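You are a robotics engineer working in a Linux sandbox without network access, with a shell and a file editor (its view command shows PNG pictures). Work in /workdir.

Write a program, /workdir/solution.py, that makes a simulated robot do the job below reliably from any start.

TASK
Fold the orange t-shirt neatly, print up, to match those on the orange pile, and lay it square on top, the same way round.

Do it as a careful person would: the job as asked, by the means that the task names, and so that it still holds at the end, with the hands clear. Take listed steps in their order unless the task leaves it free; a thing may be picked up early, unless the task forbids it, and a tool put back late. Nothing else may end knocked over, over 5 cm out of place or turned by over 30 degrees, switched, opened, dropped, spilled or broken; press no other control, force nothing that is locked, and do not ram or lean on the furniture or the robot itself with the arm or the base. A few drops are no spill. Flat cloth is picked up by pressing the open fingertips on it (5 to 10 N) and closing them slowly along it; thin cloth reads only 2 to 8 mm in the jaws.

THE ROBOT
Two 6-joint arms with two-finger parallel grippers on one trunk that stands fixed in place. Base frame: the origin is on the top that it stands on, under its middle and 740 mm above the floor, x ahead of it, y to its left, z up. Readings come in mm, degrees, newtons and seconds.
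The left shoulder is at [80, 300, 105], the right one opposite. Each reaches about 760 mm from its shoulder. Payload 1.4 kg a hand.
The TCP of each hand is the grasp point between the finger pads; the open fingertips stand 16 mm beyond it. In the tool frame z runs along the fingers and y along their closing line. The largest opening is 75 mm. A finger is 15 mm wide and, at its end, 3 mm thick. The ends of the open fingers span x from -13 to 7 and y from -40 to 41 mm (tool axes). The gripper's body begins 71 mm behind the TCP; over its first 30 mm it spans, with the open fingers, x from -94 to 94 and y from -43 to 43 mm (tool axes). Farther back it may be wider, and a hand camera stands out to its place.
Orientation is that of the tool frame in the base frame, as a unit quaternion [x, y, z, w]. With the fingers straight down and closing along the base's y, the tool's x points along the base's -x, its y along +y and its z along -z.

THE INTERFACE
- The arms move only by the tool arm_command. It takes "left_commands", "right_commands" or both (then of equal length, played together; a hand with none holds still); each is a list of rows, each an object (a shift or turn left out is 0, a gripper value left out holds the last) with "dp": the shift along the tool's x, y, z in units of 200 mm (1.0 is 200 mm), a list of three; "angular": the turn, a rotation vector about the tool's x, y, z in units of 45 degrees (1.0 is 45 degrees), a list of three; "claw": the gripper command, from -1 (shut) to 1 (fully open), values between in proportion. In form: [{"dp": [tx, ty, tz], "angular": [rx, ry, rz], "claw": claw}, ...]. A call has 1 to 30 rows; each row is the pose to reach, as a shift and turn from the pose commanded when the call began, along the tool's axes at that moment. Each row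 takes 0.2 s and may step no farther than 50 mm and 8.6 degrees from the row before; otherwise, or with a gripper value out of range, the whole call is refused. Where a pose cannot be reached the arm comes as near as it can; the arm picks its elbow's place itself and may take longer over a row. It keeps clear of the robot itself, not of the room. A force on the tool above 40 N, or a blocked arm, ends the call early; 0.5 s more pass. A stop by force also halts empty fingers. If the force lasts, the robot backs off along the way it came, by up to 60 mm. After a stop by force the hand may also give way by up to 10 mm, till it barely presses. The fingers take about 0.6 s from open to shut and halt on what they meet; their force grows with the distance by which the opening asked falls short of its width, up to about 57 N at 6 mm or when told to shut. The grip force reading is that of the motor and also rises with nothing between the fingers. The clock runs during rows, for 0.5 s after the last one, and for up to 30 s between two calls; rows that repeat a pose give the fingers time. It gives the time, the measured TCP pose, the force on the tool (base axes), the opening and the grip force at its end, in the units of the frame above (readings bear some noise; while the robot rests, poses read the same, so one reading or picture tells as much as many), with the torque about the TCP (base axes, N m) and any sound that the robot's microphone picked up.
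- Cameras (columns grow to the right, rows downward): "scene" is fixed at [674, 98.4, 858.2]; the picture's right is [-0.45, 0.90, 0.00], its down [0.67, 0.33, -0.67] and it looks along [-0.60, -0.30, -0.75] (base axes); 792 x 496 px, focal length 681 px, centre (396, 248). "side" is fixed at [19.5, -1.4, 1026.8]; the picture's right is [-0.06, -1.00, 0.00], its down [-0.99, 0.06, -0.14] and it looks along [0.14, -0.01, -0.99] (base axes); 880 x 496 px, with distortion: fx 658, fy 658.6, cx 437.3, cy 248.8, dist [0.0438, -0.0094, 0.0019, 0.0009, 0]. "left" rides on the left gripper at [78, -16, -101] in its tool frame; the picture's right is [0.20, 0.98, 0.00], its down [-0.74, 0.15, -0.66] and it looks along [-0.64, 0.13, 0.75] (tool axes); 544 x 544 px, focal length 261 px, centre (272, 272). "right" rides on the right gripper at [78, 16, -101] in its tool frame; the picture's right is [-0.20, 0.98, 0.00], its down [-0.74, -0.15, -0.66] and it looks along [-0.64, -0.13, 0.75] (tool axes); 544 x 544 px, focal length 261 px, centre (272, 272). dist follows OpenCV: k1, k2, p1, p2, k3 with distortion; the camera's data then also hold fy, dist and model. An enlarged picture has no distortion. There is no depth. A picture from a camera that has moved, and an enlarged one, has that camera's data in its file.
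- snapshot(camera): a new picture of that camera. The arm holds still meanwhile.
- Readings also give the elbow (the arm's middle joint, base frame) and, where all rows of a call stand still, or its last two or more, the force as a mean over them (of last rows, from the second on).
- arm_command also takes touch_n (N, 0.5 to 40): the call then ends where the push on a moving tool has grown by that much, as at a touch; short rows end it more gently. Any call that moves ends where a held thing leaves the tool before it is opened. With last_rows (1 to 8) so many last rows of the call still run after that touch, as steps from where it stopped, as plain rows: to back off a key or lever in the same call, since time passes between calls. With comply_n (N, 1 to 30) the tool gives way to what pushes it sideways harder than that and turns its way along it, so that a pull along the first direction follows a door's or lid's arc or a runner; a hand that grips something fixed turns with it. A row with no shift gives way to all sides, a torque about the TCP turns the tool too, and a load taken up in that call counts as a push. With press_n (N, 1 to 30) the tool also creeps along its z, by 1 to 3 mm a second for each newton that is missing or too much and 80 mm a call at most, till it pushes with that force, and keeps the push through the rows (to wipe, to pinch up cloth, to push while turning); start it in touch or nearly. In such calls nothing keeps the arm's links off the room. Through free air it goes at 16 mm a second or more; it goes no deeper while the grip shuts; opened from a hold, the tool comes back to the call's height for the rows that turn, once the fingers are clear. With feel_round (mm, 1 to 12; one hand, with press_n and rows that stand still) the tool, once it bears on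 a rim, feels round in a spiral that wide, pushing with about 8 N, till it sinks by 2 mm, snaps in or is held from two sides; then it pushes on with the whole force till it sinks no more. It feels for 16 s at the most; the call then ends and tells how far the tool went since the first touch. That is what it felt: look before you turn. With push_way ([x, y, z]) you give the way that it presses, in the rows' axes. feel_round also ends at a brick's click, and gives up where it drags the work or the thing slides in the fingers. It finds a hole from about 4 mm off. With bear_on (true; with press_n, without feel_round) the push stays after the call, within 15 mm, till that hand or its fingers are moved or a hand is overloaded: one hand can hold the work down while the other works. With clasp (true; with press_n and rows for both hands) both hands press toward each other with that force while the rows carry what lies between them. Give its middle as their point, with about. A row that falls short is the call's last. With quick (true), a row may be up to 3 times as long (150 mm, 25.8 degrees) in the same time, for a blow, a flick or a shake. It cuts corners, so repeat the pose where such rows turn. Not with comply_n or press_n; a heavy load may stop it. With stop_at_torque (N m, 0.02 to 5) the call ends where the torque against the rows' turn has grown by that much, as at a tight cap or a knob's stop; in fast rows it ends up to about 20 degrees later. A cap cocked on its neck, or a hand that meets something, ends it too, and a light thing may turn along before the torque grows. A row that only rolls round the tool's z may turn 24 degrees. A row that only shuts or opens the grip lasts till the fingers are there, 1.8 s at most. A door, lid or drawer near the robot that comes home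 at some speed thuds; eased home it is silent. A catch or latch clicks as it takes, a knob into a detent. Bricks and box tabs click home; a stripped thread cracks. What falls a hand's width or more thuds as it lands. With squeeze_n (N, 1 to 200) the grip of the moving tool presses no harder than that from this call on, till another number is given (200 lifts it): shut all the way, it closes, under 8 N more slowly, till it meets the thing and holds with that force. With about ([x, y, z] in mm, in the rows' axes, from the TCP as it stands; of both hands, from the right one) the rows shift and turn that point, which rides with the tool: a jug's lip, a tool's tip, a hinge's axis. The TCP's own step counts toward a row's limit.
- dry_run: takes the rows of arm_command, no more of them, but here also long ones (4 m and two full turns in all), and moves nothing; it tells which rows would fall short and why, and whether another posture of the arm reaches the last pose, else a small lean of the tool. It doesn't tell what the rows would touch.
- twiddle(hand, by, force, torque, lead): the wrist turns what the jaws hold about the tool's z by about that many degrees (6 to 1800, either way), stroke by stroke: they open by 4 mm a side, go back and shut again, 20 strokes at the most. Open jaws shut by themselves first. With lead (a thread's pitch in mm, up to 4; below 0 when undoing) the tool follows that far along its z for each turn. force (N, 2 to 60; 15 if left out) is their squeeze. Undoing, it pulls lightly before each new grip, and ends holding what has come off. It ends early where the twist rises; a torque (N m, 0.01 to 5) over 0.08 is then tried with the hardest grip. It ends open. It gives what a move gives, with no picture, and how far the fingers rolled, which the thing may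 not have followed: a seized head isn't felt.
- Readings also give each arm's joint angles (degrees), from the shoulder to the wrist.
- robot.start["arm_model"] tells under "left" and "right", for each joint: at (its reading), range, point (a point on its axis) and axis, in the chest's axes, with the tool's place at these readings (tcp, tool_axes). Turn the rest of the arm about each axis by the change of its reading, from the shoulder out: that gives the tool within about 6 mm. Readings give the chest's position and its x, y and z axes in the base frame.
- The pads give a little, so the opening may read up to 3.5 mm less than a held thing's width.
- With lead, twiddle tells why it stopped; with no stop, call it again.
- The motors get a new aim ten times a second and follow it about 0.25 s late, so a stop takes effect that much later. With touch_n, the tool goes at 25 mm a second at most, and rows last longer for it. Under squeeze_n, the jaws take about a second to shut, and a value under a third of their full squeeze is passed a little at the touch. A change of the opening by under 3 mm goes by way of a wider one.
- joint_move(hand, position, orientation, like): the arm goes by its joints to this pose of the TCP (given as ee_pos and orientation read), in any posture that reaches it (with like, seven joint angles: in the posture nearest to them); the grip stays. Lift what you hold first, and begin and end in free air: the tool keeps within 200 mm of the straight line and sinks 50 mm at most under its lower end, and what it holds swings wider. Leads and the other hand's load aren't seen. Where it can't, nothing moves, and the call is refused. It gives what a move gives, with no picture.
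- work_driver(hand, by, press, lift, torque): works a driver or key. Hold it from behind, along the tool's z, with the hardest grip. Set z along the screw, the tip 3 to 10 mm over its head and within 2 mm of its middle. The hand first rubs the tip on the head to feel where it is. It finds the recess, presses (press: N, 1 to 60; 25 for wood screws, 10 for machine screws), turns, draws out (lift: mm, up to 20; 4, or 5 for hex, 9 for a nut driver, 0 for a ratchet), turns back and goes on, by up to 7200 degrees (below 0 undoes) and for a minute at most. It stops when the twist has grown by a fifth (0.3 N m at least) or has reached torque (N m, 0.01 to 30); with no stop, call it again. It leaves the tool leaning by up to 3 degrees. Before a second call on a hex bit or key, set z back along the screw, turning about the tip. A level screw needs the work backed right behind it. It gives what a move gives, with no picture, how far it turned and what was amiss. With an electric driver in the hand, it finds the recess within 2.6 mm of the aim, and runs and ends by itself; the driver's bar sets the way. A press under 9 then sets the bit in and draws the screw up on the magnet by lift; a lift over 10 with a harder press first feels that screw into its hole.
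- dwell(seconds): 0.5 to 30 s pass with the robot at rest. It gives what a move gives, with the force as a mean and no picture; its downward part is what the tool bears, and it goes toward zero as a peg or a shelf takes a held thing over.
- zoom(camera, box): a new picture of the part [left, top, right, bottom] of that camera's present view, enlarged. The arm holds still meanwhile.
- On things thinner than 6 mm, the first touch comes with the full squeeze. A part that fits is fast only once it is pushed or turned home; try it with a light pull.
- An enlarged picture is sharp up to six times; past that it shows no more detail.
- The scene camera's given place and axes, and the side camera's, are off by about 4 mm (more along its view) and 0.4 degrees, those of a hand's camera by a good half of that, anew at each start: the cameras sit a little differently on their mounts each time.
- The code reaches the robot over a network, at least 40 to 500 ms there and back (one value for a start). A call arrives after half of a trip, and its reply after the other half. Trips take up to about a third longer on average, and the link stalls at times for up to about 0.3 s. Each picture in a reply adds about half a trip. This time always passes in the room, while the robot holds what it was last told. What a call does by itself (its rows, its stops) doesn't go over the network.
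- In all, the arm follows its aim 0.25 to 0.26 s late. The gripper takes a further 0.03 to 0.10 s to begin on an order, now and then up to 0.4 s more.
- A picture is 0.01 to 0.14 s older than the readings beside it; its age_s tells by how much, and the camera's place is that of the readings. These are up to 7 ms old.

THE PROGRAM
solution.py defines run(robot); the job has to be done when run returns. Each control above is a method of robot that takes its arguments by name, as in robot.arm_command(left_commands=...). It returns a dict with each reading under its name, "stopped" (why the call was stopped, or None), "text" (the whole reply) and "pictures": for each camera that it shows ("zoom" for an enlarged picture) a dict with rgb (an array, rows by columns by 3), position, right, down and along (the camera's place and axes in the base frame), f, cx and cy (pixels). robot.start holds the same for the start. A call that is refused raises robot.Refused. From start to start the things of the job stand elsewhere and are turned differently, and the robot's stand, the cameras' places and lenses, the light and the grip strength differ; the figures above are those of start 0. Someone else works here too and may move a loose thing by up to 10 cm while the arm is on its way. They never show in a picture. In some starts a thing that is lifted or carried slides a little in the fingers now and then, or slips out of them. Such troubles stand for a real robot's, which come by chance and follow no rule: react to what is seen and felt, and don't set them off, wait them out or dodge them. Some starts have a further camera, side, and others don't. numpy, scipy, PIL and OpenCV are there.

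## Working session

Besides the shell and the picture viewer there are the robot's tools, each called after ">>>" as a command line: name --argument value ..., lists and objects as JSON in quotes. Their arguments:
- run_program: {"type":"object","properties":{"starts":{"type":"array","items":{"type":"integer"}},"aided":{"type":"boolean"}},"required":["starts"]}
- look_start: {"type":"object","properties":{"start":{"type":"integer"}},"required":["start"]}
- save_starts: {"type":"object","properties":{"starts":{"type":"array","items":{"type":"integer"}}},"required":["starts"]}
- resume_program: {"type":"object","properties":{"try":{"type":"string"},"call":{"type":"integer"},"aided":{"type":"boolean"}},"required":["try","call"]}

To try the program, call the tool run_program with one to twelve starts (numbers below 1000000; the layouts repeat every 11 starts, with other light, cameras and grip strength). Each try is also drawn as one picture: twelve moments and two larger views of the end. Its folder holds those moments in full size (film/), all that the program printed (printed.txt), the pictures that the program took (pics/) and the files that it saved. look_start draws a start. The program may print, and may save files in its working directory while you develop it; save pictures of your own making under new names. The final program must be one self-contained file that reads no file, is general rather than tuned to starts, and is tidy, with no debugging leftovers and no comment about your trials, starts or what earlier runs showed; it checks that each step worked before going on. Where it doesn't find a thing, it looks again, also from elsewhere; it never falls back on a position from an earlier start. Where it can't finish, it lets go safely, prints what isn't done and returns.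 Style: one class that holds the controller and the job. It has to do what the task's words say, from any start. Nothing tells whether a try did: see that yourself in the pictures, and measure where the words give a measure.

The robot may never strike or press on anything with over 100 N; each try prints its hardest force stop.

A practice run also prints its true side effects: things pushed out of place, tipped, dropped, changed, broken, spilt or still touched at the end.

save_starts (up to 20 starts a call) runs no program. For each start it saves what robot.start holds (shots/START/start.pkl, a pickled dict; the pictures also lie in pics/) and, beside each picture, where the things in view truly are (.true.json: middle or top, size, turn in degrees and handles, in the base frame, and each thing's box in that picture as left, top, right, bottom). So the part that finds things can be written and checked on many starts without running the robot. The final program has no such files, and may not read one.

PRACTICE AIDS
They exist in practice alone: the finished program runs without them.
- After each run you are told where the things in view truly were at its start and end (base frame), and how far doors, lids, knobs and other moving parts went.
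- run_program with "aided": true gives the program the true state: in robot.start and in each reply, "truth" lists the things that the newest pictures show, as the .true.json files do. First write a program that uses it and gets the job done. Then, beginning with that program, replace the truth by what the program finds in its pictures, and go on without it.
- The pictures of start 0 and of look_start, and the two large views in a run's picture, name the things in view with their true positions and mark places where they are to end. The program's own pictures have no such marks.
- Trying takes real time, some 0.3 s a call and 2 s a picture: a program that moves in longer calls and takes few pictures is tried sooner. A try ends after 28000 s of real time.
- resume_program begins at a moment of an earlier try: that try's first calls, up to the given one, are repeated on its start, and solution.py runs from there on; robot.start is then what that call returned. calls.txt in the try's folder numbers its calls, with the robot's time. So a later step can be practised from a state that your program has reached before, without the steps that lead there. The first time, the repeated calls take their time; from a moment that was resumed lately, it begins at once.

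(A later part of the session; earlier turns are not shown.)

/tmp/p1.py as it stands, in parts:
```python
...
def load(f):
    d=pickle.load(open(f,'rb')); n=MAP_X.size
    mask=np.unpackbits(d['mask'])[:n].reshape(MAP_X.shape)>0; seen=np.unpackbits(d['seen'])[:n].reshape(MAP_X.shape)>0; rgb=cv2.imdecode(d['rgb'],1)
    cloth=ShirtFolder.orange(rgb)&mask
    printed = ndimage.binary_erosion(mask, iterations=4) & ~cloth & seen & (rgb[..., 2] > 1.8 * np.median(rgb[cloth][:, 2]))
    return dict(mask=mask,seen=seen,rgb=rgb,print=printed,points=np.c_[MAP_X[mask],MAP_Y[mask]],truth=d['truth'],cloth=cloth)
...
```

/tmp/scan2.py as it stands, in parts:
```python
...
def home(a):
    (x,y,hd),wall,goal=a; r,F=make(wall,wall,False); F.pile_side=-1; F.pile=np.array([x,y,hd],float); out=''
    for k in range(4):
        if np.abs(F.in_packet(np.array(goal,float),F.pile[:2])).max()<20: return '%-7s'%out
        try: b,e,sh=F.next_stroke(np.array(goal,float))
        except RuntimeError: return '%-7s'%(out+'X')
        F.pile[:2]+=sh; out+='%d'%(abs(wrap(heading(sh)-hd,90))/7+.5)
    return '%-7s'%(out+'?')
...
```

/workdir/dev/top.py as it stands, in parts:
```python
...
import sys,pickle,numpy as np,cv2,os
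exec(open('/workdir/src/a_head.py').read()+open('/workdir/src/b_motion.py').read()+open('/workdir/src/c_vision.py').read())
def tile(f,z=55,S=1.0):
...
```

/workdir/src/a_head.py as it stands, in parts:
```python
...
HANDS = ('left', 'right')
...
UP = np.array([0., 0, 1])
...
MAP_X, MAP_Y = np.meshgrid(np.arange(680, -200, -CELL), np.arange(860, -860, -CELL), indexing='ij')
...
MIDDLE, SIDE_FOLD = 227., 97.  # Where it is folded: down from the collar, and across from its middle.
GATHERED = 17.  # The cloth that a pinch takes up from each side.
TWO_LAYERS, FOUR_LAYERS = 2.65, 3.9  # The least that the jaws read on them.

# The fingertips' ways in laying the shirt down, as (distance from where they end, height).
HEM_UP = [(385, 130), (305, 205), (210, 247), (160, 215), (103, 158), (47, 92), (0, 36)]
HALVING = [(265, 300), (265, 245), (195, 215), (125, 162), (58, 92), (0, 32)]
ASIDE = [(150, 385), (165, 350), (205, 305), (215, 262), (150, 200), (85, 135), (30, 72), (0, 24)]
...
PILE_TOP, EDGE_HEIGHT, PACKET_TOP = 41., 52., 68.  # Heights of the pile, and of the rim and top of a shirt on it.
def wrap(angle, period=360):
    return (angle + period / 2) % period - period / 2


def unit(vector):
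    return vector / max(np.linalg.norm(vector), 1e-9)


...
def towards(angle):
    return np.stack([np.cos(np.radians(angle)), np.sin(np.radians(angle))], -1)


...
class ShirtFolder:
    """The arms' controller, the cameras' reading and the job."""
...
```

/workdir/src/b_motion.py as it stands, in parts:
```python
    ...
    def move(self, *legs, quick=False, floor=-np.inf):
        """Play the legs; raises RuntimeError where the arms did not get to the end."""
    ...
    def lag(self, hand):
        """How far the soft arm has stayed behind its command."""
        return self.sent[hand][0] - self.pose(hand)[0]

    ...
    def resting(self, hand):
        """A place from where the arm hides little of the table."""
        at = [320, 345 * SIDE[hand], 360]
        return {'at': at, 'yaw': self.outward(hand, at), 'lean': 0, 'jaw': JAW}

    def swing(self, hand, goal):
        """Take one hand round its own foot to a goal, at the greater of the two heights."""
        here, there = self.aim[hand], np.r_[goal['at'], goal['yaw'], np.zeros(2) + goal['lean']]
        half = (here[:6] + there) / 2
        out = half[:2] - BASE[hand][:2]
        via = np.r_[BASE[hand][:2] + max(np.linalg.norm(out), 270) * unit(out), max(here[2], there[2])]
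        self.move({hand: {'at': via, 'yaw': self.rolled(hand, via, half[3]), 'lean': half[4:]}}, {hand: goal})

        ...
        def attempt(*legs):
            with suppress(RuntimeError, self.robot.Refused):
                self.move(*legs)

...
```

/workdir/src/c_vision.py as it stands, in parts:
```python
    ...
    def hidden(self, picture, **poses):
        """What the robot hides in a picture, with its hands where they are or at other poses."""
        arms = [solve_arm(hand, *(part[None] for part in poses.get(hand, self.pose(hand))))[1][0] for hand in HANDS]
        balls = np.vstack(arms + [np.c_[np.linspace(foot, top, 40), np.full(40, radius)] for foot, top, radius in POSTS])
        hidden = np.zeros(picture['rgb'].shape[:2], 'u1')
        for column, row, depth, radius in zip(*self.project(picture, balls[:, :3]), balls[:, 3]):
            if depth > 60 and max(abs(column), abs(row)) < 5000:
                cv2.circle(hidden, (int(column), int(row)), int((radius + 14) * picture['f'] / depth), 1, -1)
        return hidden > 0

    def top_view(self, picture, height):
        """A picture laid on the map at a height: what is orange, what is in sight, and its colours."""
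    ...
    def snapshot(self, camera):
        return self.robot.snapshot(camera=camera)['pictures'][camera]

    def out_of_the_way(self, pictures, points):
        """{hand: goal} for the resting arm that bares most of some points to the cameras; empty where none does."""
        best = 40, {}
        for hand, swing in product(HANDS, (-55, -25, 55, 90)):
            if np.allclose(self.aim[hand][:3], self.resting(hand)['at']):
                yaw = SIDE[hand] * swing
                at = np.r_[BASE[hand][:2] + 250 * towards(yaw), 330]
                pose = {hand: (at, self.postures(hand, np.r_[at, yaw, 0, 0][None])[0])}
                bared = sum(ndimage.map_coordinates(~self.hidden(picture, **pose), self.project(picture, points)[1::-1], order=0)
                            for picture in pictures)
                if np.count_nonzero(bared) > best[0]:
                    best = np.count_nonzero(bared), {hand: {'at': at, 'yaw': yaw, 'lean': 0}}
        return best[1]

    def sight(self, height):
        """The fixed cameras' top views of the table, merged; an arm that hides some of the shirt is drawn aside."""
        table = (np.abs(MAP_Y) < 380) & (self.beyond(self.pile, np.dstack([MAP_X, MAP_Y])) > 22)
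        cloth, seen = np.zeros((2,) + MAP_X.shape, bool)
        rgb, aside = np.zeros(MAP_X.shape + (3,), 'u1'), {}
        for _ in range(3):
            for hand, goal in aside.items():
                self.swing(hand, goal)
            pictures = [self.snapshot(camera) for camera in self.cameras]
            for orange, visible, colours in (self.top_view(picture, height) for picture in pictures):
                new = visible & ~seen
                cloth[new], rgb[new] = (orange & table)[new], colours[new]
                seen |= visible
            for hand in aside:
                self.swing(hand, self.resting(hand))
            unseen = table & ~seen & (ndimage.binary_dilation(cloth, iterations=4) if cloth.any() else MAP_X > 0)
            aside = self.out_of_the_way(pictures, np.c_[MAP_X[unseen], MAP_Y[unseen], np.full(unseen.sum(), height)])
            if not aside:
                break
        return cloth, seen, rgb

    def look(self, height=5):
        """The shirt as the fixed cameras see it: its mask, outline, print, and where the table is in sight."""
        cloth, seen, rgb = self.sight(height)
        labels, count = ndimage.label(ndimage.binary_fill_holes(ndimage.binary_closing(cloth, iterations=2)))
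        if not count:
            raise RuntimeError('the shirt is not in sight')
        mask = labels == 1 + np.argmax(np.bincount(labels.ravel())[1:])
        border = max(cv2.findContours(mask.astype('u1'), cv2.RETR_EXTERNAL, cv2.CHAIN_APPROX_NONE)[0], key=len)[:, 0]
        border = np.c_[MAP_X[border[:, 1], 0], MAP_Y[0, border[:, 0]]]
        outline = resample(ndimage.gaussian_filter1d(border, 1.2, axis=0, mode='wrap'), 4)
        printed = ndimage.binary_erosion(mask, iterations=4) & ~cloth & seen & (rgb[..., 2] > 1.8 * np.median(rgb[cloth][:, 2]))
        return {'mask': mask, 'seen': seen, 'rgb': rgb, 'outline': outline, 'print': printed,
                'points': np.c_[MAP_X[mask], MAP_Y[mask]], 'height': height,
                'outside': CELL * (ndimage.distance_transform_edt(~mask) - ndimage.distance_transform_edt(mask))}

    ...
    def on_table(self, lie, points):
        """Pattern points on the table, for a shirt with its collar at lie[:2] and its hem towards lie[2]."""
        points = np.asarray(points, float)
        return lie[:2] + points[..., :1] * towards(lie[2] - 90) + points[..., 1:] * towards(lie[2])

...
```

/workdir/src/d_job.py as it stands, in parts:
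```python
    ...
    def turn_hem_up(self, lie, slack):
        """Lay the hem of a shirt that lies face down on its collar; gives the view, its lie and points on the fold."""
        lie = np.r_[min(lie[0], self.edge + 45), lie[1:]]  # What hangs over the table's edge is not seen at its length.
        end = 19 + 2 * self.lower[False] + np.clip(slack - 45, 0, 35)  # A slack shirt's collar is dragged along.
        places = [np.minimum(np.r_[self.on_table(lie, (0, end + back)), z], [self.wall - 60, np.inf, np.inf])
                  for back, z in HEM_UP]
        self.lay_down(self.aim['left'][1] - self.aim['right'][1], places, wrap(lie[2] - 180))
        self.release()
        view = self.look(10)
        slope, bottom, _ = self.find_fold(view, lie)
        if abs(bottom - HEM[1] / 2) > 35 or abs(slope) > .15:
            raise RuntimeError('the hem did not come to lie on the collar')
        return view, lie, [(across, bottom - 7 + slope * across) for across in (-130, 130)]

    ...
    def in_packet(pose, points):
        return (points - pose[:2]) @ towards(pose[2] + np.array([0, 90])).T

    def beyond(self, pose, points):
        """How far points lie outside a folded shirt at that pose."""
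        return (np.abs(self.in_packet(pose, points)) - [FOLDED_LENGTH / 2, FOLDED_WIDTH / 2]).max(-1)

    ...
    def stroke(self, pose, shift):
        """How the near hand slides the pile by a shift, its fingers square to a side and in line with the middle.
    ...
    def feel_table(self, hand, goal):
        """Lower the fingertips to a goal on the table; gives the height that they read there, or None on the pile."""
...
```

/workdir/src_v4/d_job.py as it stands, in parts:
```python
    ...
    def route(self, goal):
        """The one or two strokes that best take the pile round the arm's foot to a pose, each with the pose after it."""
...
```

```bash
cd /workdir; sed -n 330,630p src/d_job.py; cat src/z_dev.py
```

```text
        at = np.c_[BASE[hand][:2] + reach[:, None] * towards(swing), z]
        yaw = swing + roll
        lean = tip[:, None] * towards(swing) + nod[:, None] * towards(yaw)
        axes = tool_axes(yaw, lean)
        rim = np.c_[centre + radius * towards(np.arange(0, 360, 30)), np.full(12, 45)]
        eye = at + axes @ mount
        ray = (rim - eye[:, None]) @ (axes @ optics)
        column, row = (ray[..., k] / np.maximum(ray[..., 2], 1) * picture['f'] for k in (0, 1))
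        outside = np.maximum.reduce([np.abs(column) - picture['cx'] + 15, -row - picture['cy'] + 15, row + 25]).max(1)
        cost = 5 * np.maximum(outside, 0) + np.linalg.norm(eye[:, :2] - centre, axis=1) + .3 * z
        k = np.argmin(np.where(self.free(hand, at, axes), cost, np.inf))
        return {'at': at[k], 'yaw': yaw[k], 'lean': lean[k], 'jaw': 75}

    def overlook(self, hand, near, top, radius=185):
        """The folded shirt near a place, from above: its pose and its points as (towards the collar, left); or None."""
        self.swing(hand, self.viewpoint(hand, near, radius))
        picture = self.snapshot(hand)
        flask, collar, points = self.read_print(picture, near, top)
        if collar is None:
            return None
        pose, eye = np.r_[self.on_packet(np.r_[flask, collar], -FLASK), collar], np.asarray(picture['position'])
        return pose, self.in_packet(pose, points + (points - eye[:2]) * 14 / (eye[2] - top))  # The outline lies lower.

    def find_pile(self):
        """Look for the pile on both sides of the robot; it settles which way round the shirt is folded."""
        shown = sum(self.top_view(self.snapshot(camera), PILE_TOP)[0] * np.sign(MAP_Y) * (np.abs(np.abs(MAP_Y) - 550) < 130)
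                    for camera in self.cameras).sum()
        for x, hand in product((170, 330, 60), sorted(HANDS, key=lambda hand: -SIDE[hand] * shown)):
            found = self.overlook(hand, np.array([x, 530 * SIDE[hand]]), PILE_TOP, 230)
            self.swing(hand, self.resting(hand))
            if found and SIDE[hand] * found[0][1] > 300:
                self.pile, self.pile_side = found[0], SIDE[hand]
                self.hem_side = SIDE[hand] if abs(wrap(self.pile[2])) < 90 else -SIDE[hand]
                return True
        return False

    def locate_top(self, top):
        """The pile's uppermost shirt, as overlook gives it. Its print is also read from close by, where tilt does not tell."""
        hand, near, found = self.near_hand, self.pile[:2], None
        for radius, aside in ((185, 0), (215, 0), (250, 60), (250, -60)):
            found = self.overlook(hand, near + [aside, 0], top, radius) or found
            if found and np.linalg.norm(found[0][:2] - near) < 45:
                break
            near = found[0][:2] if found else near
        if not found:
            raise RuntimeError('the print on the pile does not show')
        flask = self.on_packet(found[0], FLASK)
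        yaw = self.outward(hand, flask)
        self.swing(hand, {'at': np.r_[flask + 30 * towards(yaw), top + 60], 'yaw': yaw, 'lean': 0, 'jaw': 75})
        close = self.read_print(self.snapshot(hand), flask, top)[0]
        if close is not None and np.linalg.norm(close - flask) < 55:
            found[0][:2] += close - flask
        return found

    def locate_pile(self):
        """Update the pile's pose; gives the points of all that is orange there."""
        seen, points = self.locate_top(self.top)
        collar = self.pile[2] + wrap(seen[2] - self.offset[2] - self.pile[2])
        self.pile = np.r_[self.on_packet(np.r_[seen[:2], collar], -self.offset), collar]
        return self.on_packet(seen, points.T[..., None])

    def stroke(self, pose, shift):
        """How the near hand slides the pile by a shift, its fingers square to a side and in line with the middle.

        Gives (cost, first goal, last place), with the fingertips at the height of the table.
        """
        hand, way, distance = self.near_hand, heading(shift), np.linalg.norm(shift)
        skew = wrap(way - pose[2], 90)
        half = (FOLDED_LENGTH if abs(wrap(way - pose[2], 180)) < 45 else FOLDED_WIDTH) / 2
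        tips = pose[:2] + (np.linspace(-35, distance, 5) - (half + 8) / np.cos(np.radians(skew)))[:, None] * towards(way)
        foot = BASE[hand][:2] + np.array(list(product((-35, 35), np.arange(-100, 101, 25))))
        room = self.beyond(pose, foot - np.linspace(0, 1, 11)[:, None, None] * shift).min(1)
        room = room.min() + max(25 - room[0], 0)
        far = pose[0] + shift[0] + np.abs(towards(pose[2])) @ [FOLDED_LENGTH / 2, FOLDED_WIDTH / 2]
        if shift[0] > 0 and far > min(self.wall - 12, self.edge + 60):
            return np.inf, None, None
        if room < 0 or cdist(tips, foot).min() < 70 or cdist(tips, BASE[hand][None, :2]).min() < 160:
            return np.inf, None, None
        tip, back = (grid.ravel() for grid in np.meshgrid(np.arange(-25, 6, 5.), (0, 180)))
        outward = self.outward(hand, tips[2])
        yaw, lean = outward + wrap(way - skew + back - outward), tip[:, None] * towards(way - skew)
        axes = np.repeat(tool_axes(yaw, lean), 5, 0)
        at = np.tile(np.c_[tips, np.zeros(5)], (len(yaw), 1)) - 16 * axes[:, :, 2]
        cost = ((tip - 4) / np.where(back, 9, 4)) ** 2 + (skew / 18) ** 2 + np.exp(3 - room / 6)
        cost[~self.free(hand, at + 8 * UP, axes).reshape(-1, 5).all(1)] = np.inf
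        k = np.argmin(cost)
        return cost[k], {'at': at[5 * k], 'yaw': yaw[k], 'lean': lean[k], 'jaw': 75}, at[5 * k + 4]

    def next_stroke(self, goal):
        """The shift that begins the best way of one or two strokes round the arm's foot to a pose; None where none helps."""
        start, offset = np.r_[self.pile[:2], goal[2]], goal[:2] - self.pile[:2]
        ways = towards(goal[2] + np.add.outer(np.arange(0, 360, 90), np.arange(-28, 29, 7)))
        routes = [[way * (way @ offset)] for way in ways.reshape(-1, 2) if way @ offset > 15]
        for side, turn in product(range(4), (1, 3)):
            for pair in map(np.array, product(ways[side], ways[(side + turn) % 4])):
                lengths = np.linalg.solve(pair.T, offset)
                if lengths.min() > 25:
                    routes.append(pair * lengths[:, None])
        best = (offset @ offset / 150, None)
        for shifts in routes:
            cost, pose = np.sum((offset - np.sum(shifts, 0)) ** 2) / 150, start
            for shift in shifts:
                if cost < best[0]:
                    cost += 2.5 + self.stroke(pose, shift)[0]
                    pose = pose + np.r_[shift, 0]
            if cost < best[0]:
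                best = cost, shifts[0]
        return best[1]

    def feel_table(self, hand, goal):
        """Lower the fingertips to a goal on the table; gives the height that they read there, or None on the pile."""
        above = goal['at'] + (self.top + 45) * UP
        self.swing(hand, {**goal, 'at': above})
        for height in sorted({self.top - 20, PILE_TOP - 20, 0}, reverse=True):
            self.move({hand: {'at': goal['at'] + height * UP}, 'step': 15})
            if self.lag(hand)[2] < -18:
                self.move({hand: {'at': above}})
                return None
        self.move({hand: {'by': -14 * UP}})
        return self.pose(hand)[0][2] - goal['at'][2]

    def push(self, begin, end):
        """Push the pile's lowest shirt along, with the open fingertips just clear of the table, where they would jam."""
        hand, way = self.near_hand, unit(end - begin['at'])
        for back in (0, 25, 50):
            start = begin['at'] - back * way
            floor = self.feel_table(hand, {**begin, 'at': start})
            if floor is not None:
                break
        else:
            raise RuntimeError('the fingers came down on the pile')
        self.floors.append(floor)
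        floor, bias = (floor + np.median(self.floors)) / 2, 0

        def skimming(at, above):
            sag = max(np.linalg.norm((at - BASE[hand])[:2]) - 275, 0) / 17
            return {hand: {'at': at + (floor + 8.5 + sag + above) * UP}, 'step': 15}

        self.move(skimming(start, 9), skimming(start, 1))
        with suppress(RuntimeError):  # A stroke that is stopped is made up for by the next one.
            for at in np.linspace(start, end + 8 * way, 2 + int(np.linalg.norm(end - start) / 45))[1:]:
                self.move(skimming(at, bias))
                jammed = self.lag(hand) @ way > 28
                bias = np.clip(bias + (3 if jammed else .4 * (floor + 7 + at[2] - self.pose(hand)[0][2])), -2, 6)
        self.move({hand: {'by': 5 * UP - 35 * way}}, {hand: {'by': (self.top + 35) * UP}})

    def slide_pile(self, goal):
        """Slide the pile as near to a pose as strokes bring it; gives its points as last seen."""
        points = self.locate_pile() if self.unsure else None
        for _ in range(9):
            shift = self.next_stroke(goal)
            if shift is None:
                break
            _, begin, end = self.stroke(np.r_[self.pile[:2], goal[2]], shift)
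            left = shift * (.45 if np.linalg.norm(shift) > 215 else 0)  # A long way is checked midway.
            self.unsure = True
            self.push(begin, end - np.r_[left, 0])
            self.pile = np.r_[self.pile[:2] + shift - left, goal[2]]
            points = self.locate_pile()
        self.unsure = False
        self.swing(self.near_hand, self.resting(self.near_hand))
        return points

    def fetch_pile(self, half):
        """Slide the pile up to the halved shirt, where both hands reach it one behind the other."""
        self.locate_pile()
        if self.home is None:
            self.home = self.pile
        x = 330 - .6 * self.pile_side * wrap(self.home[2], 180)
        places = [np.array([x, self.pile_side * y, self.home[2]]) for y in range(115, 201, 5)]
        cloth = half['view']['outline']
        self.slide_pile(next((place for place in places if self.beyond(place, cloth).min() > 45), places[-1]))

    def return_pile(self):
        """Slide the pile back to where it stood; true where it is there."""
        self.slide_pile(self.home)
        return np.linalg.norm(self.pile[:2] - self.home[:2]) < 35

    # ----------------------------------------------------------------- stacking

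    def misfit(self, half, target, before, close=None):
        """How the folded shirt lies on the pile, whose outline was `before`: its worst measure in mm, and its error.

        The error is the (along, across, turn) by which it would best be moved back. `close` is the print's place
        as a hand saw it, and stands in where the fixed cameras see little of that.
        """
        pictures = [self.snapshot(camera) for camera in self.cameras]
        found = [(*self.place_print(picture, half, target), -picture['along'][2]) for picture in pictures]
        off, share, _ = max(found, key=lambda one: one[1] * one[2] ** 2)
        if share < .35 and close is not None:
            off = close
        added = ndimage.binary_opening(self.top_view(pictures[0], EDGE_HEIGHT)[0] & ~before) & (np.abs(MAP_Y) < 380)
        points = self.in_packet(target, np.c_[MAP_X[added], MAP_Y[added]])

        def faults(error):
            moved = self.in_packet(error, points)
            reach = np.array([moved.max(0, initial=0), -moved.min(0, initial=0)])
            return np.r_[(off - error) * [1, 1, 2.1], np.maximum(reach - [FOLDED_LENGTH / 2, FOLDED_WIDTH / 2], 0).ravel()]

        weights = np.r_[[.4 + share] * 3, [1] * 4]
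        error = optimize.least_squares(lambda error: faults(error) * weights, off + .5, loss='soft_l1', f_scale=25).x
        return np.abs(faults(np.zeros(3))).max(), np.clip(error, [-30, -30, -12], [30, 30, 12])

    def sight_pile(self):
        """The pile's pose and its outline on the map by the first fixed camera, in whose measure the shirt is laid."""
        picture, pose = self.snapshot(self.cameras[0]), self.pile
        near = self.on_packet(pose, FLASK)
        cloth, seen, _ = self.top_view(picture, EDGE_HEIGHT)
        flask, collar, _ = self.read_print(picture, near, PILE_TOP)
        if (collar is not None and np.linalg.norm(flask - near) < 35 and abs(wrap(collar - pose[2])) < 8
                and self.sample(seen, flask + 45 * towards(np.arange(0, 360, 20))).mean() > .8):
            pose = np.r_[self.on_packet(np.r_[flask, collar], -FLASK), collar]
        return pose, ndimage.binary_dilation(cloth, iterations=2) & (self.beyond(pose, np.dstack([MAP_X, MAP_Y])) < 40)

    def stack(self, half):
        """Fold the halved shirt's sides under as it is laid on the pile; true where it then lies square."""
        self.fetch_pile(half)
        half = self.measure(half['pose'][2] + 180)
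        target, before = self.sight_pile()
        held = self.fold_sides(self.take_side(half, -self.hem_side, target), target, STACKING, PILE_TOP,
                               lambda: self.misfit(half, target, before))
        seen, _ = self.locate_top(PACKET_TOP)
        self.swing(self.near_hand, self.resting(self.near_hand))
        self.top, self.offset = PACKET_TOP, np.r_[self.in_packet(self.pile, seen[:2]), wrap(seen[2] - self.pile[2])]
        shift = self.in_packet(self.pile, self.on_packet(seen, FLASK)) + [half['flask'], 0]
        left, _ = self.misfit(half, target, before, np.r_[shift, self.offset[2]])
        return left < (30 if held < 16 else 23)  # The opening fingers may have drawn the pile along with the shirt.

    def clear_pile(self):
        """Take the shirt off the pile, or from beside it, and set it down in the middle of the table."""
        view = self.look()
        away = self.beyond(self.pile, view['points'])
        if away.max() > 90:
            hand = self.pinch_tip(view, view['points'][np.argmax(away)])
        else:
            grips = ({self.near_hand: (self.pile[:2], self.pile[2] + turn)} for turn in (0, 90))
            hand = self.pinch_any(*grips, height=PILE_TOP + 10) and self.near_hand
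        if not hand:
            return False
        side = self.pile_side
        for at in (np.r_[self.aim[hand][:2], 250], [290, 100 * side, 560], [290, -60 * side, 560], [290, -170 * side, 430],
                   [290, -200 * side, 110]):
            self.move({hand: {'at': self.ahead(at), 'yaw': self.outward(hand, self.ahead(at)), 'lean': 0}})
        self.release([hand])
        self.top, self.offset, self.unsure = PILE_TOP, np.zeros(3), True
        return True

    # ------------------------------------------------------------------ the job

    def attempt(self, step, *arguments):
        """A step's result; where it goes wrong, the hands let go and return to rest, and the result is None."""
        try:
            return step(*arguments)
        except (RuntimeError, self.robot.Refused) as trouble:
            print('Trouble:', trouble)
            self.recover()
            return None

    def in_time(self):
        return self.state['clock'] - self.robot.start['clock'] < PATIENCE

    def job(self):
        """Fold and stack the shirt, afresh where it does not come out right; gives what is left undone."""
        self.recover()
        self.survey_table()
        if not any(self.attempt(self.find_pile) for _ in range(2)):
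            return 'the pile was not found, so the shirt is not folded'
        for attempt in range(16):
            if not self.in_time():
                break
            half = self.attempt(self.prepare, attempt)
            if not half:
                continue
            square = self.attempt(self.stack, half)
            again = not square and self.in_time()
            if again:
                any(self.attempt(self.clear_pile) for _ in range(3))
            if self.home is not None and not any(self.attempt(self.return_pile) for _ in range(3)):
                return 'the pile is not back in its place' + ('' if square else ', and the shirt is not square on it')
            if not again:
                return None if square else 'the shirt does not lie square on the pile'
        return 'the shirt could not be folded neatly and is not on the pile'

    def run(self):
        try:
            undone = self.job()
        except (RuntimeError, self.robot.Refused) as trouble:
            undone = f'the work was broken off: {trouble}'
            with suppress(RuntimeError, self.robot.Refused):
                self.recover()
        print(f'Not done: {undone}.' if undone else 'The shirt lies folded on its pile.')


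def run(robot):
    ShirtFolder(robot).run()


import os, sys, pickle, time, traceback
PATIENCE=650
class Spy:
    def __init__(s,robot): s.r=robot; s.start=robot.start; s.Refused=robot.Refused; s.n=0; s.f=open('log.txt','w'); s.t0=time.time(); s.clock=0
    def say(s,*a): print(*[np.round(x,1).tolist() if isinstance(x,(np.ndarray,float,np.floating)) else x for x in a],file=s.f,flush=True)
    def __getattr__(s,name):
        def call(**k):
            r=getattr(s.r,name)(**k); s.n+=1; s.clock=r.get('clock') or s.clock
            odd=[l[:260] for l in r['text'].split('\n') if not l.startswith(('left_','right_','left joints','right joints','stops so','chest','clock','truth'))]
            if name=='arm_command':
                fr=sys._getframe(); names=[]
                while fr: names.append(fr.f_code.co_name); fr=fr.f_back
                hs=[h for h in HANDS if h+'_commands' in k]
                s.say('#%d'%s.n,'/'.join([n for n in names if n not in('call','move','wrapped')][:2][::-1]),len(k[hs[0]+'_commands']),'t=%.0f/%.0f'%(s.clock,time.time()-s.t0),*['%s%s F%s w%s'%(h[0],np.int_(r[h+'_ee_pos']).tolist(),np.int_(r[h+'_contact_force']).tolist(),r[h+'_grip_width']) for h in hs],odd or '')
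            elif name not in('snapshot','zoom') and 'every row' not in r['text']: s.say('#%d'%s.n,name,odd)
            return r
        return call
class Dev(ShirtFolder):
    def px(s,p): return int((860-p[1])/2),int((680-p[0])/2)
    def flush(s):
        if getattr(s,'im',None) is not None: cv2.imwrite(s.imname,s.im[20:330,230:630])
    def look(s,*a):
        v=super().look(*a); r=s.robot; who=sys._getframe(1).f_code.co_name
        s.im=np.ascontiguousarray(v['rgb'][...,::-1]); s.imname='v%03d_%s.png'%(r.n,who)
        r.say('   look',who,'area',v['mask'].sum()*4,'print',v['print'].sum())
        pickle.dump(dict(mask=np.packbits(v['mask']),seen=np.packbits(v['seen']),rgb=cv2.imencode('.jpg',v['rgb'],[1,97])[1],truth=None,edge=s.edge,wall=s.wall),open(s.imname[:-3]+'pkl','wb'))
        s.flush(); return v
    def fit_pattern(s,v,down):
        lie,k,b,sl=super().fit_pattern(v,down); s.robot.say('   fit',down,lie,float(k),float(b),float(sl))
        if b<55:
            P=np.vstack([PATTERN[::-1]*[-1,1],PATTERN]); P=P-np.outer(P[:,1]>260,[0,k])
            cv2.polylines(s.im,[np.array([s.px(p) for p in s.on_table(lie,P)])],False,(0,255,0),1); cv2.putText(s.im,'%.0f %.0f %.0f'%(k,b,sl),(470,45),0,.7,(0,255,255),1); s.flush()
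        return lie,k,b,sl
    def find_fold(s,view,lie):
        o=super().find_fold(view,lie); fr=sys._getframe(1)
        if fr.f_code.co_name!='measure' or fr.f_locals.get('_')==2:
            across,along=s.in_pattern(lie,view['points']).T; top=np.percentile(along[np.abs(across)<75],.3)
            s.robot.say('   NOTE fold',fr.f_code.co_name,'up',s.face_up,'lower',s.lower[s.face_up],'lie',lie,'slope',o[0]*57,'top',top,'bottom',o[1],'wavy',o[2],'across',across.min(),across.max())
        return o
    def take_side(s,*a):
        o=super().take_side(*a); s.robot.say('   NOTE hold',{h:(round(o[h]['along']),round(o[h]['spare']),np.int_(o[h]['error']).tolist()) for h in HANDS}); return o
    def pinch_any(s,*c,**k):
        for g in c[0].values(): cv2.circle(s.im,s.px(g[0]),6,(255,255,0),2)
        s.flush(); o=super().pinch_any(*c,**k)
        if not o: s.robot.say('   NOPINCH',c)
        return o
    def hang_up(s,*a,**k):
        if s.robot.clock>PATIENCE+40 and a[0]>500: raise TimeoutError
        o=super().hang_up(*a,**k); s.robot.say('   span',o); return o
    def pinch(s,goals,*a):
        ok=super().pinch(goals,*a); s.robot.say('   PINCH',ok,*[(h,np.int_(g['at'][:2]).tolist(),int(g.get('yaw',0)),np.int_(g.get('lean',0)).tolist()) for h,g in goals.items()]); return ok
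    def read_print(s,p,near,top):
        o=super().read_print(p,near,top); n=s.robot.n; cv2.imwrite('h%03d.jpg'%n,p['rgb'][...,::-1]); pickle.dump(dict(p=p,near=near,top=top,pose={h:s.pose(h) for h in HANDS}),open('h%03d.pkl'%n,'wb'))
        s.robot.say('   read',o[0],o[1],o[2] is not None and len(o[2])*4); return o
    def aim_error(s,hand,view,spot):
        snap=s.snapshot; p=snap(hand); s.snapshot=lambda c:p; o=super().aim_error(hand,view,spot); del s.snapshot; n=s.robot.n
        pickle.dump(dict(p=p,mask=view['mask'],spot=spot,hand=hand,pose={h:s.pose(h) for h in HANDS}),open('a%03d.pkl'%n,'wb')); s.robot.say('   aim',hand,o); return o
    def locate_pile(s,*a):
        o=super().locate_pile(*a); s.robot.say('   located',s.pile); return o
    def push(s,b,e):
        w=unit((e-b['at'])[:2]); s.robot.say('   push',int(heading(w)),int(np.linalg.norm(e-b['at'])-35),'skew',int(wrap(heading(w)-s.pile[2],90)),'lean',int(round(np.linalg.norm(b['lean'])*np.sign(b['lean']@w))),'from',s.pile); super().push(b,e)
    def next_stroke(s,goal):
        s.robot.say('   route',goal); return super().next_stroke(goal)
    def feel_table(s,*a):
        o=super().feel_table(*a); s.robot.say('   floor',o); return o
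    def attempt(s,step,*a):
        try: return step(*a)
        except (RuntimeError,s.robot.Refused) as e:
            s.robot.say('   TROUBLE',step.__name__,str(e)[:200]); print('Trouble %.0f:'%s.robot.clock,step.__name__,str(e)[:100]); s.recover()
    def job(s):
        o=super().job(); print('t',s.robot.clock); return o
    def stack(s,half):
        o=super().stack(half); s.robot.say('   SQUARE',o,s.offset); print('square',o,'at',int(s.robot.clock)); return o
    def place_print(s,p,half,pose):
        o=super().place_print(p,half,pose); s.robot.say('   print',*o); s.pics.append(p); return o
    def misfit(s,half,target,before,*a):
        s.pics=[]; o=super().misfit(half,target,before,*a); print('lie',round(o[0]),np.int_(o[1])); s.robot.say('   NOTE lie',*o,target,*a)
        pickle.dump(dict(pics=s.pics,target=target,before=np.packbits(before),half=dict(half,view=dict(print=half['view']['print'])),pose={h:s.pose(h) for h in HANDS}),open('m%03d.pkl'%s.robot.n,'wb')); return o
    def out_of_the_way(s,*a):
        o=super().out_of_the_way(*a)
        if o: s.robot.say('   DETOUR',o)
        return o
    def find_pile(s):
        o=super().find_pile()
        s.robot.say('edge',s.edge,s.wall,s.pile,s.pile_side,s.hem_side); return o
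def run(robot):
    spy=Spy(robot)
    try: Dev(spy).run()
    except TimeoutError: print('out of time')
    except Exception: print(traceback.format_exc()[-700:])
```

```bash
cd /workdir; cat dev/crease.py; echo ----; cat /tmp/smoke.py; echo ----; cat /tmp/h.py; echo; ls runs/039_start71/*.pkl | xargs -n1 basename | tr '\n' ' '; for s in 65 66 67 68 69 70 71 72 73 74 75 76; do echo $s $(ls runs/039_start$s/pics | grep -c _side.png) $(ls runs/039_start$s/m*.pkl 2>/dev/null | wc -l); done
```

```text
import sys,pickle,numpy as np,cv2
exec(''.join(open('/workdir/src/'+f).read() for f in ('a_head.py','b_motion.py','c_vision.py','d_job.py')))
out=[]
for f in sys.argv[1:]:
    d=pickle.load(open(f,'rb')); s=ShirtFolder.__new__(ShirtFolder); s.pose=lambda h:d['pose'][h]; T=d['target']; p=d['pics'][0]
    off,share=s.place_print(p,d['half'],T)
    cloth,seen,rgb=s.top_view(p,PACKET_TOP)
    along,across=np.moveaxis(s.in_packet(T,np.dstack([MAP_X,MAP_Y])),-1,0)
    area=ndimage.binary_erosion(cloth,iterations=4)&(along<45)&(along>-105)&(np.abs(across)<88)
    shade=np.log(rgb[...,0]+4.); 
    sh=ndimage.gaussian_filter(shade,.8)
    dark=ndimage.grey_closing(sh,size=9)-sh
    dark=np.minimum(dark,ndimage.median_filter(sh,15)-sh)
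    print(f[-16:-4],'share %.2f'%share,'area',area.sum(),[int((area&(dark>t)).sum()) for t in(.08,.12,.16,.2,.25)],round(dark[area].max(),2))
    a,b=np.mgrid[130:-130:-1.,130:-130:-1.]; P=T[:2]+a[...,None]*towards(T[2])+b[...,None]*towards(T[2]+90)
    im=np.clip(rgb[...,::-1]*1.3,0,255); im[area&(dark>.12)]=(255,0,0); im=np.dstack([s.sample(im[...,k],P) for k in range(3)]).astype('u1'); cv2.putText(im,f[-11:-4],(3,14),0,.5,(0,255,255),1); out.append(im)
n=7; out+=[out[0]*0]*(-len(out)%n)
cv2.imwrite('/workdir/v/m.jpg',np.vstack([np.hstack(out[i:i+n]) for i in range(0,len(out),n)]))
----
import os,sys,pickle,json,glob
os.makedirs('/tmp/sm',exist_ok=True); os.chdir('/tmp/sm')
exec(open('/workdir/dev/mock.py').read().split("def poly(")[0]); exec(open('/workdir/src/z_dev.py').read())
from PIL import Image
D='/workdir/runs/038_start53/pics/'
def pic(f):
    j=json.load(open(D+f+'.json')); j={k:np.array(v) if isinstance(v,list) else v for k,v in j.items()}; j['rgb']=np.array(Image.open(D+f+'.png').convert('RGB')); return j
r=R(pickle.load(open('/workdir/shots/0/start.pkl','rb'))); r.verbose=False; r.span=340
ac=r.arm_command
def arm_command(**k):
    o=ac(**k); o.update(clock=r.t,left_contact_force=[0,0,0],right_contact_force=[0,0,0]); return o
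r.arm_command=arm_command
cur={}
r.snapshot=lambda camera:dict(text='',pictures={camera:pic(cur[camera])})
F=Dev(Spy(r)); F.edge=F.wall=600; F.limit=544; F.pile=np.array([111,-567,-20.]); F.recover()
cur.update(side='120_side',scene='121_scene',left='133_left',right='134_right')
F.out_of_the_way=lambda *a:{}; F.find_hem=lambda v:[np.array([480.,150]),np.array([480.,-150])]; F.lay_across=lambda:True
F.hang_up=lambda z,creased=False:(F.move({h:{'at':[385,SIDE[h]*135,z]} for h in HANDS}),270)[1]
o=F.open_out(0); print(o,F.face_up)
F.release(); F.pinch_any({'left':([200,150],-45),'right':([200,-150],45)})
ld=F.release; seq=iter([('127_side','128_scene'),('149_side','150_scene'),('179_side','180_scene'),('238_side','239_scene')])
def release(*a,**k):
    ld(*a,**k); cur['side'],cur['scene']=next(seq)
F.release=release
h=F.halve(*o); print(h['pose'],h['length']); cur.update(left='155_left',right='156_right'); h=F.set_aside(h); print(h['pose'],h['length'])
F.pile=np.array([318,-195,-20.]); cur.update(side='242_side',scene='239_scene'); t,b=F.sight_pile(); print(t); cur.update(side='321_side',scene='322_scene'); print(F.misfit(h,t,b)); print(F.in_time())
F.prepare=lambda a:None; F.survey_table=lambda:0; F.find_pile=lambda:1; F.run()
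F.prepare=lambda a:h; F.stack=lambda h:True; F.home=1; F.return_pile=lambda:True; F.run()
----
import os,sys,pickle,json,glob
exec(open('/workdir/dev/mock.py').read().split("def poly(")[0])
from PIL import Image
def pic(f):
    j=json.load(open(f[:-4]+'.json')); j={k:np.array(v) if isinstance(v,list) else v for k,v in j.items()}; j['rgb']=np.array(Image.open(f).convert('RGB')); return j
r=R(pickle.load(open('/workdir/shots/0/start.pkl','rb'))); r.verbose=False; F=ShirtFolder(r); F.move({h:F.resting(h) for h in HANDS})
out=[]
fs=[]
for s in (70,67,68,71):
    fs+=[sorted(glob.glob('/workdir/runs/039_start%d/pics/*_%s.png'%(s,c)))[1] for c in('side',) if glob.glob('/workdir/runs/039_start%d/pics/*_%s.png'%(s,c))]
fs+=[f for f in sorted(glob.glob('/workdir/runs/039_start70/pics/*_s*.png')) if 175<int(os.path.basename(f)[:3])<205][:4]
for f in fs:
    p=pic(f); h=F.hidden(p); im=p['rgb'][...,::-1].copy(); cv2.drawContours(im,cv2.findContours(h.astype('u1'),1,1)[0],-1,(0,255,0),1); print(f,p['position'],p['f'])
    out.append(cv2.resize(im,(880,496)))
out+=[out[0]*0]*(len(out)%2); cv2.imwrite('/workdir/v/m.jpg',np.vstack([np.hstack(out[i:i+2]) for i in range(0,len(out),2)]))

a097.pkl a098.pkl a114.pkl a115.pkl a203.pkl a204.pkl h012.pkl h137.pkl h139.pkl h152.pkl h154.pkl h166.pkl h168.pkl h182.pkl h184.pkl h194.pkl h196.pkl h200.pkl h227.pkl h229.pkl h245.pkl h247.pkl h261.pkl h263.pkl h275.pkl h277.pkl h290.pkl h292.pkl m221.pkl m232.pkl v015_open_out.pkl v027_take_ends.pkl v038_take_ends.pkl v047_open_out.pkl v060_open_out.pkl v075_open_out.pkl v088_open_out.pkl v094_turn_hem_up.pkl v111_measure.pkl v135_measure.pkl v199_measure.pkl 65 43 3
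66 25 5
67 36 4
68 17 2
69 13 0
70 42 0
71 18 2
72 20 3
73 34 3
74 39 5
75 38 2
76 27 0
```

```bash
cd /workdir; cat > /tmp/e1.py <<'EOF'
exec(open('/workdir/dev/ed.py').read())
V='/workdir/src/c_vision.py'; J='/workdir/src/d_job.py'
import inspect; print(inspect.getsource(sub) if False else '')
def rep(f,a,b):
    s=open(f).read(); assert s.count(a)==1,(s.count(a),a); open(f,'w').write(s.replace(a,b))
rep(J,"""        lie = np.r_[min(lie[0], self.edge + 45), lie[1:]]  # What hangs over the table's edge is not seen at its length.
        end = 19 + 2 * self.lower[False] + np.clip(slack - 45, 0, 35)  # A slack shirt's collar is dragged along.
        places = [np.minimum(np.r_[self.on_table(lie, (0, end + back)), z], [self.wall - 60, np.inf, np.inf])
                  for back, z in HEM_UP]
""","""        if lie[0] > self.edge + 45:  # What hangs over the table's edge is not seen at its length.
            lie, slack = np.r_[self.edge + 45, lie[1:]], USUAL_SLACK + 6
        lower = self.lower[False]
        scale = 1 - (np.clip(slack - USUAL_SLACK, -12, 30) + lower) / 215  # The cloth between the fold and the hands.
        places = [np.r_[np.minimum(self.on_table(lie, (0, MIDDLE + lower + scale * on)), [self.wall - 60, np.inf]), scale * z]
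                  for on, z in HEM_UP]
""")
A='/workdir/src/a_head.py'
rep(A,"""# The fingertips' ways in laying the shirt down, as (distance from where they end, height).
HEM_UP = [(385, 130), (305, 205), (210, 247), (160, 215), (103, 158), (47, 92), (0, 36)]
""","""USUAL_SLACK = 41.  # How much shorter than the pattern the shirt lies with its hem in the hands.

# The hem's way over onto the collar, as (distance below the fold, height).
HEM_UP = [(177, 130), (97, 205), (2, 247), (-48, 215), (-105, 158), (-161, 92), (-208, 37)]
# The fingertips' ways in laying the shirt down, as (distance from where they end, height).
""")
rep(A,"""TWO_LAYERS, FOUR_LAYERS = 2.65, 3.9  # The least that the jaws read on them.

USUAL""","""TWO_LAYERS, FOUR_LAYERS = 2.65, 3.9  # The least that the jaws read on them.
USUAL""")
rep(V,"""        balls = np.vstack(arms + [np.c_[np.linspace(foot""","""        for shoulder, elbow, knuckle in [arm[[0, 4, 10]] for arm in arms]:  # The forearm is cranked outward at the elbow.
            upper, fore = unit(elbow - shoulder), unit(knuckle - elbow)
            arms.append(np.linspace(elbow + 60 * unit(upper - (upper @ fore) * fore), knuckle, 6))
        balls = np.vstack(arms + [np.c_[np.linspace(foot""")
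s=open(V).read(); i=s.index("    def sight(self"); j=s.index("    def look(self")
s=s[:i]+'''    def sight(self, height):
        """The fixed cameras' top views of the table, merged in their order; an arm that hides the shirt is drawn aside."""
        points = np.dstack([MAP_X, MAP_Y, np.full_like(MAP_X, height)])
        table = (np.abs(MAP_Y) < 380) & (self.beyond(self.pile, points[..., :2]) > 22)
        cloth, rgb = np.zeros(MAP_X.shape, bool), np.zeros(points.shape, 'u1')
        source, aside = np.full(MAP_X.shape, len(self.cameras)), {}
        for _ in range(3):
            for hand, goal in aside.items():
                self.swing(hand, goal)
            pictures = [self.snapshot(camera) for camera in self.cameras]
            for k, picture in enumerate(pictures):
                orange, visible, colours = self.top_view(picture, height)
                new = visible & (source > k)
                cloth[new], rgb[new], source[new] = (orange & table)[new], colours[new], k
            for hand in aside:
                self.swing(hand, self.resting(hand))
            wanted = table & (ndimage.binary_dilation(cloth, iterations=4) if cloth.any() else MAP_X > 0)
            aside = (self.out_of_the_way(pictures[:1], points[wanted & (source > 0)], 400)
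                     or self.out_of_the_way(pictures, points[wanted & (source == len(pictures))], 40))
            if not aside:
                break
        return cloth, source < len(self.cameras), rgb

'''+s[j:]
open(V,'w').write(s)
rep(V,'''    def out_of_the_way(self, pictures, points):
        """{hand: goal} for the resting arm that bares most of some points to the cameras; empty where none does."""
        best = 40, {}''','''    def out_of_the_way(self, pictures, points, least):
        """{hand: goal} for the resting arm that bares most of some points to the cameras; empty where none bares enough."""
        best = least, {}''')
rep(J,"""        for height in sorted({self.top - 20, PILE_TOP - 20, 0}, reverse=True):
            self.move({hand: {'at': goal['at'] + height * UP}, 'step': 15})
            if self.lag(hand)[2] < -18:
                self.move({hand: {'at': above}})
                return None
        self.move({hand: {'by': -14 * UP}})
        return self.pose(hand)[0][2] - goal['at'][2]
""","""        for height in sorted({self.top - 20, PILE_TOP - 20, 0, -14}, reverse=True):
            with suppress(RuntimeError):  # The arm may decline to press near its own foot.
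                self.move({hand: {**goal, 'at': goal['at'] + height * UP}, 'step': 15}, floor=goal['at'][2])
            reached = self.pose(hand)[0][2] - goal['at'][2]
            if reached > max(height, 0) + 18:
                self.move({hand: {'at': above}})
                return None
        return reached
""")
rep(J,"x = 330 - .6 * self.pile_side * wrap(self.home[2], 180)","x = 330 + max(-self.pile_side * wrap(self.home[2], 180), 0)")
s=open(J).read(); i=s.index("    def next_stroke(self"); j=s.index("    def feel_table(self")
s=s[:i]+'''    def route(self, start, goal):
        """The best way of one or two strokes between two poses: its cost and its first shift, None where none helps."""
        offset = goal[:2] - start[:2]
        ways = towards(goal[2] + np.add.outer(np.arange(0, 360, 90), np.arange(-28, 29, 7)))
        routes = [[way * (way @ offset)] for way in ways.reshape(-1, 2) if way @ offset > 15]
        for side, turn in product(range(4), (1, 3)):
            for pair in map(np.array, product(ways[side], ways[(side + turn) % 4])):
                lengths = np.linalg.solve(pair.T, offset)
                if lengths.min() > 25:
                    routes.append(pair * lengths[:, None])
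        best = offset @ offset / 150, None
        for shifts in routes:
            cost, pose = np.sum((offset - np.sum(shifts, 0)) ** 2) / 150, start
            for shift in shifts:
                if cost < best[0]:
                    cost += 2.5 + self.stroke(pose, shift)[0]
                    pose = pose + np.r_[shift, 0]
            if cost < best[0]:
                best = cost, shifts[0]
        return best

    def next_stroke(self, goal):
        """The shift that takes the pile on round the arm's foot to a pose, if need be by a detour; None where none helps."""
        start = np.r_[self.pile[:2], goal[2]]
        staying, shift = self.route(start, goal)
        if shift is None and staying > 12:
            ways = sorted(towards(goal[2] + np.add.outer(np.arange(0, 360, 90), (-20, 0, 20)).ravel()),
                          key=lambda way: way @ (start - goal)[:2])
            for detour in (length * way for length, way in product((60, 110, 30), ways)):
                cost = 2.5 + self.stroke(start, detour)[0]
                if cost < 14 and cost + self.route(start + np.r_[detour, 0], goal)[0] < min(staying - 3, 60):
                    return detour
        return shift

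'''+s[j:]
open(J,'w').write(s)
rep(J,"""    def clear_pile(self):""","""    def try_stacking(self, half):
        \"\"\"Stack the shirt, and try again where that was broken off with the shirt still neatly halved.\"\"\"
        for _ in range(3):
            square = self.attempt(self.stack, half)
            if square is not None or not self.attempt(self.measure, half['pose'][2] + 180):
                break
        return square

    def clear_pile(self):""")
rep(J,"""            square = self.attempt(self.stack, half)
            again""","""            square = self.try_stacking(half)
            again""")
EOF
python3 /tmp/e1.py
cat > dev/crease2.py <<'EOF'
import sys,pickle,numpy as np,cv2,glob
exec(''.join(open('/workdir/src/'+f).read() for f in ('a_head.py','b_motion.py','c_vision.py','d_job.py')))
for f in sys.argv[1:]:
    d=pickle.load(open(f,'rb')); s=ShirtFolder.__new__(ShirtFolder); s.pose=lambda h:d['pose'][h]; T=d['target']; p=d['pics'][0]
    cloth,seen,rgb=s.top_view(p,PACKET_TOP)
    along,across=np.moveaxis(s.in_packet(T,np.dstack([MAP_X,MAP_Y])),-1,0)
    area=ndimage.binary_erosion(cloth,iterations=4)&(along<45)&(along>-105)&(np.abs(across)<88)
    sh=ndimage.gaussian_filter(np.log(rgb[...,0]+4.),.8)
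    dark=np.minimum(ndimage.grey_closing(sh,size=9),ndimage.median_filter(sh,15))-sh
    hs=[s.in_packet(T,d['pose'][h][0][:2])[1] for h in HANDS]; held=max(d['pose'][h][0][2] for h in HANDS)<200
    side=np.sign(sum(hs))
    print(f[-16:-4],'held' if held else 'FINAL',int(p['position'][0]),area.sum(),[[int((area&(dark>t)&((side*across<lim)|(not held))).sum()) for t in(.16,.2)] for lim in (88,55,30)])
EOF
python3 dev/crease2.py runs/039_start*/m*.pkl runs/038_start*/m*.pkl 2>&1 | tail -70
```

```text
start65/m436 held 187 1768 [[0, 0], [0, 0], [0, 0]]
start65/m450 held 187 1780 [[0, 0], [0, 0], [0, 0]]
start65/m461 FINAL 187 4461 [[0, 0], [0, 0], [0, 0]]
start66/m250 held 264 3207 [[56, 31], [0, 0], [0, 0]]
start66/m264 held 264 3381 [[67, 35], [0, 0], [0, 0]]
start66/m278 held 264 3436 [[71, 45], [0, 0], [0, 0]]
start66/m292 held 264 3471 [[55, 26], [0, 0], [0, 0]]
start66/m303 FINAL 264 4277 [[0, 0], [0, 0], [0, 0]]
start67/m394 held 243 3737 [[0, 0], [0, 0], [0, 0]]
start67/m408 held 243 3827 [[0, 0], [0, 0], [0, 0]]
start67/m422 held 243 3972 [[0, 0], [0, 0], [0, 0]]
start67/m434 FINAL 243 4490 [[0, 0], [0, 0], [0, 0]]
start68/m219 held 193 4407 [[50, 8], [50, 8], [50, 8]]
start68/m230 FINAL 193 4992 [[13, 0], [13, 0], [13, 0]]
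start71/m221 held 238 4147 [[88, 54], [88, 54], [88, 54]]
start71/m232 FINAL 238 4722 [[98, 57], [98, 57], [98, 57]]
start72/m232 held 281 3827 [[0, 0], [0, 0], [0, 0]]
start72/m246 held 281 4035 [[0, 0], [0, 0], [0, 0]]
start72/m258 FINAL 281 4596 [[0, 0], [0, 0], [0, 0]]
start73/m474 held 166 3277 [[79, 57], [5, 0], [5, 0]]
start73/m488 held 166 4064 [[4, 0], [0, 0], [0, 0]]
start73/m501 FINAL 166 4233 [[5, 1], [5, 1], [5, 1]]
start74/m398 held 121 3123 [[0, 0], [0, 0], [0, 0]]
start74/m412 held 121 3316 [[0, 0], [0, 0], [0, 0]]
start74/m426 held 121 3530 [[0, 0], [0, 0], [0, 0]]
start74/m440 held 121 3586 [[0, 0], [0, 0], [0, 0]]
start74/m452 FINAL 121 4297 [[0, 0], [0, 0], [0, 0]]
start75/m449 held 98 2764 [[42, 15], [27, 9], [1, 0]]
start75/m460 FINAL 98 3108 [[0, 0], [0, 0], [0, 0]]
Traceback (most recent call last):
  File "/workdir/dev/crease2.py", line 4, in <module>
    d=pickle.load(open(f,'rb')); s=ShirtFolder.__new__(ShirtFolder); s.pose=lambda h:d['pose'][h]; T=d['target']; p=d['pics'][0]
                  ~~~~^^^^^^^^
FileNotFoundError: [Errno 2] No such file or directory: 'runs/038_start*/m*.pkl'
```

```bash
cd /workdir; sed "s/d\['pics'\]\[0\]/d['pics'][-1]/" dev/crease2.py > /tmp/c3.py; python3 /tmp/c3.py runs/039_start*/m*.pkl; for d in runs/03[5-8]_start*; do echo -n "$(basename $d):$(ls $d/pics | grep -c _side.png) "; done
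```

```text
start65/m436 held 13 10 [[0, 0], [0, 0], [0, 0]]
start65/m450 held 13 7 [[0, 0], [0, 0], [0, 0]]
start65/m461 FINAL 13 3245 [[0, 0], [0, 0], [0, 0]]
start66/m250 held 47 3520 [[0, 0], [0, 0], [0, 0]]
start66/m264 held 47 3891 [[0, 0], [0, 0], [0, 0]]
start66/m278 held 47 3812 [[0, 0], [0, 0], [0, 0]]
start66/m292 held 47 3664 [[0, 0], [0, 0], [0, 0]]
start66/m303 FINAL 47 4144 [[0, 0], [0, 0], [0, 0]]
start67/m394 held 206 173 [[0, 0], [0, 0], [0, 0]]
start67/m408 held 206 176 [[0, 0], [0, 0], [0, 0]]
start67/m422 held 206 162 [[0, 0], [0, 0], [0, 0]]
start67/m434 FINAL 206 0 [[0, 0], [0, 0], [0, 0]]
start68/m219 held -67 5231 [[0, 0], [0, 0], [0, 0]]
start68/m230 FINAL -67 5451 [[0, 0], [0, 0], [0, 0]]
start71/m221 held 77 417 [[1, 0], [1, 0], [1, 0]]
start71/m232 FINAL 77 0 [[0, 0], [0, 0], [0, 0]]
start72/m232 held 32 25 [[0, 0], [0, 0], [0, 0]]
start72/m246 held 32 11 [[0, 0], [0, 0], [0, 0]]
start72/m258 FINAL 32 4329 [[0, 0], [0, 0], [0, 0]]
start73/m474 held 122 30 [[0, 0], [0, 0], [0, 0]]
start73/m488 held 122 26 [[0, 0], [0, 0], [0, 0]]
start73/m501 FINAL 122 2459 [[0, 0], [0, 0], [0, 0]]
start74/m398 held 61 3896 [[0, 0], [0, 0], [0, 0]]
start74/m412 held 61 4259 [[0, 0], [0, 0], [0, 0]]
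start74/m426 held 61 4307 [[0, 0], [0, 0], [0, 0]]
start74/m440 held 61 4336 [[0, 0], [0, 0], [0, 0]]
start74/m452 FINAL 61 4314 [[0, 0], [0, 0], [0, 0]]
start75/m449 held 72 1221 [[0, 0], [0, 0], [0, 0]]
start75/m460 FINAL 72 3783 [[0, 0], [0, 0], [0, 0]]
035_start28:5 036_start33:23 036_start34:21 036_start35:17 036_start36:16 036_start37:16 036_start38:27 036_start39:17 036_start40:25 036_start41:15 036_start42:19 036_start43:20 036_start44:21 037_start20:14 037_start33:14 037_start34:19 037_start38:19 037_start40:14 037_start43:11 037_start45:12 037_start46:11 037_start47:9 037_start48:12 037_start50:11 037_start52:14 038_start53:21 038_start54:17 038_start55:19 038_start56:15 038_start57:18 038_start58:21 038_start59:21 038_start60:15 038_start61:24 038_start62:20 038_start63:20 038_start64:15 
```

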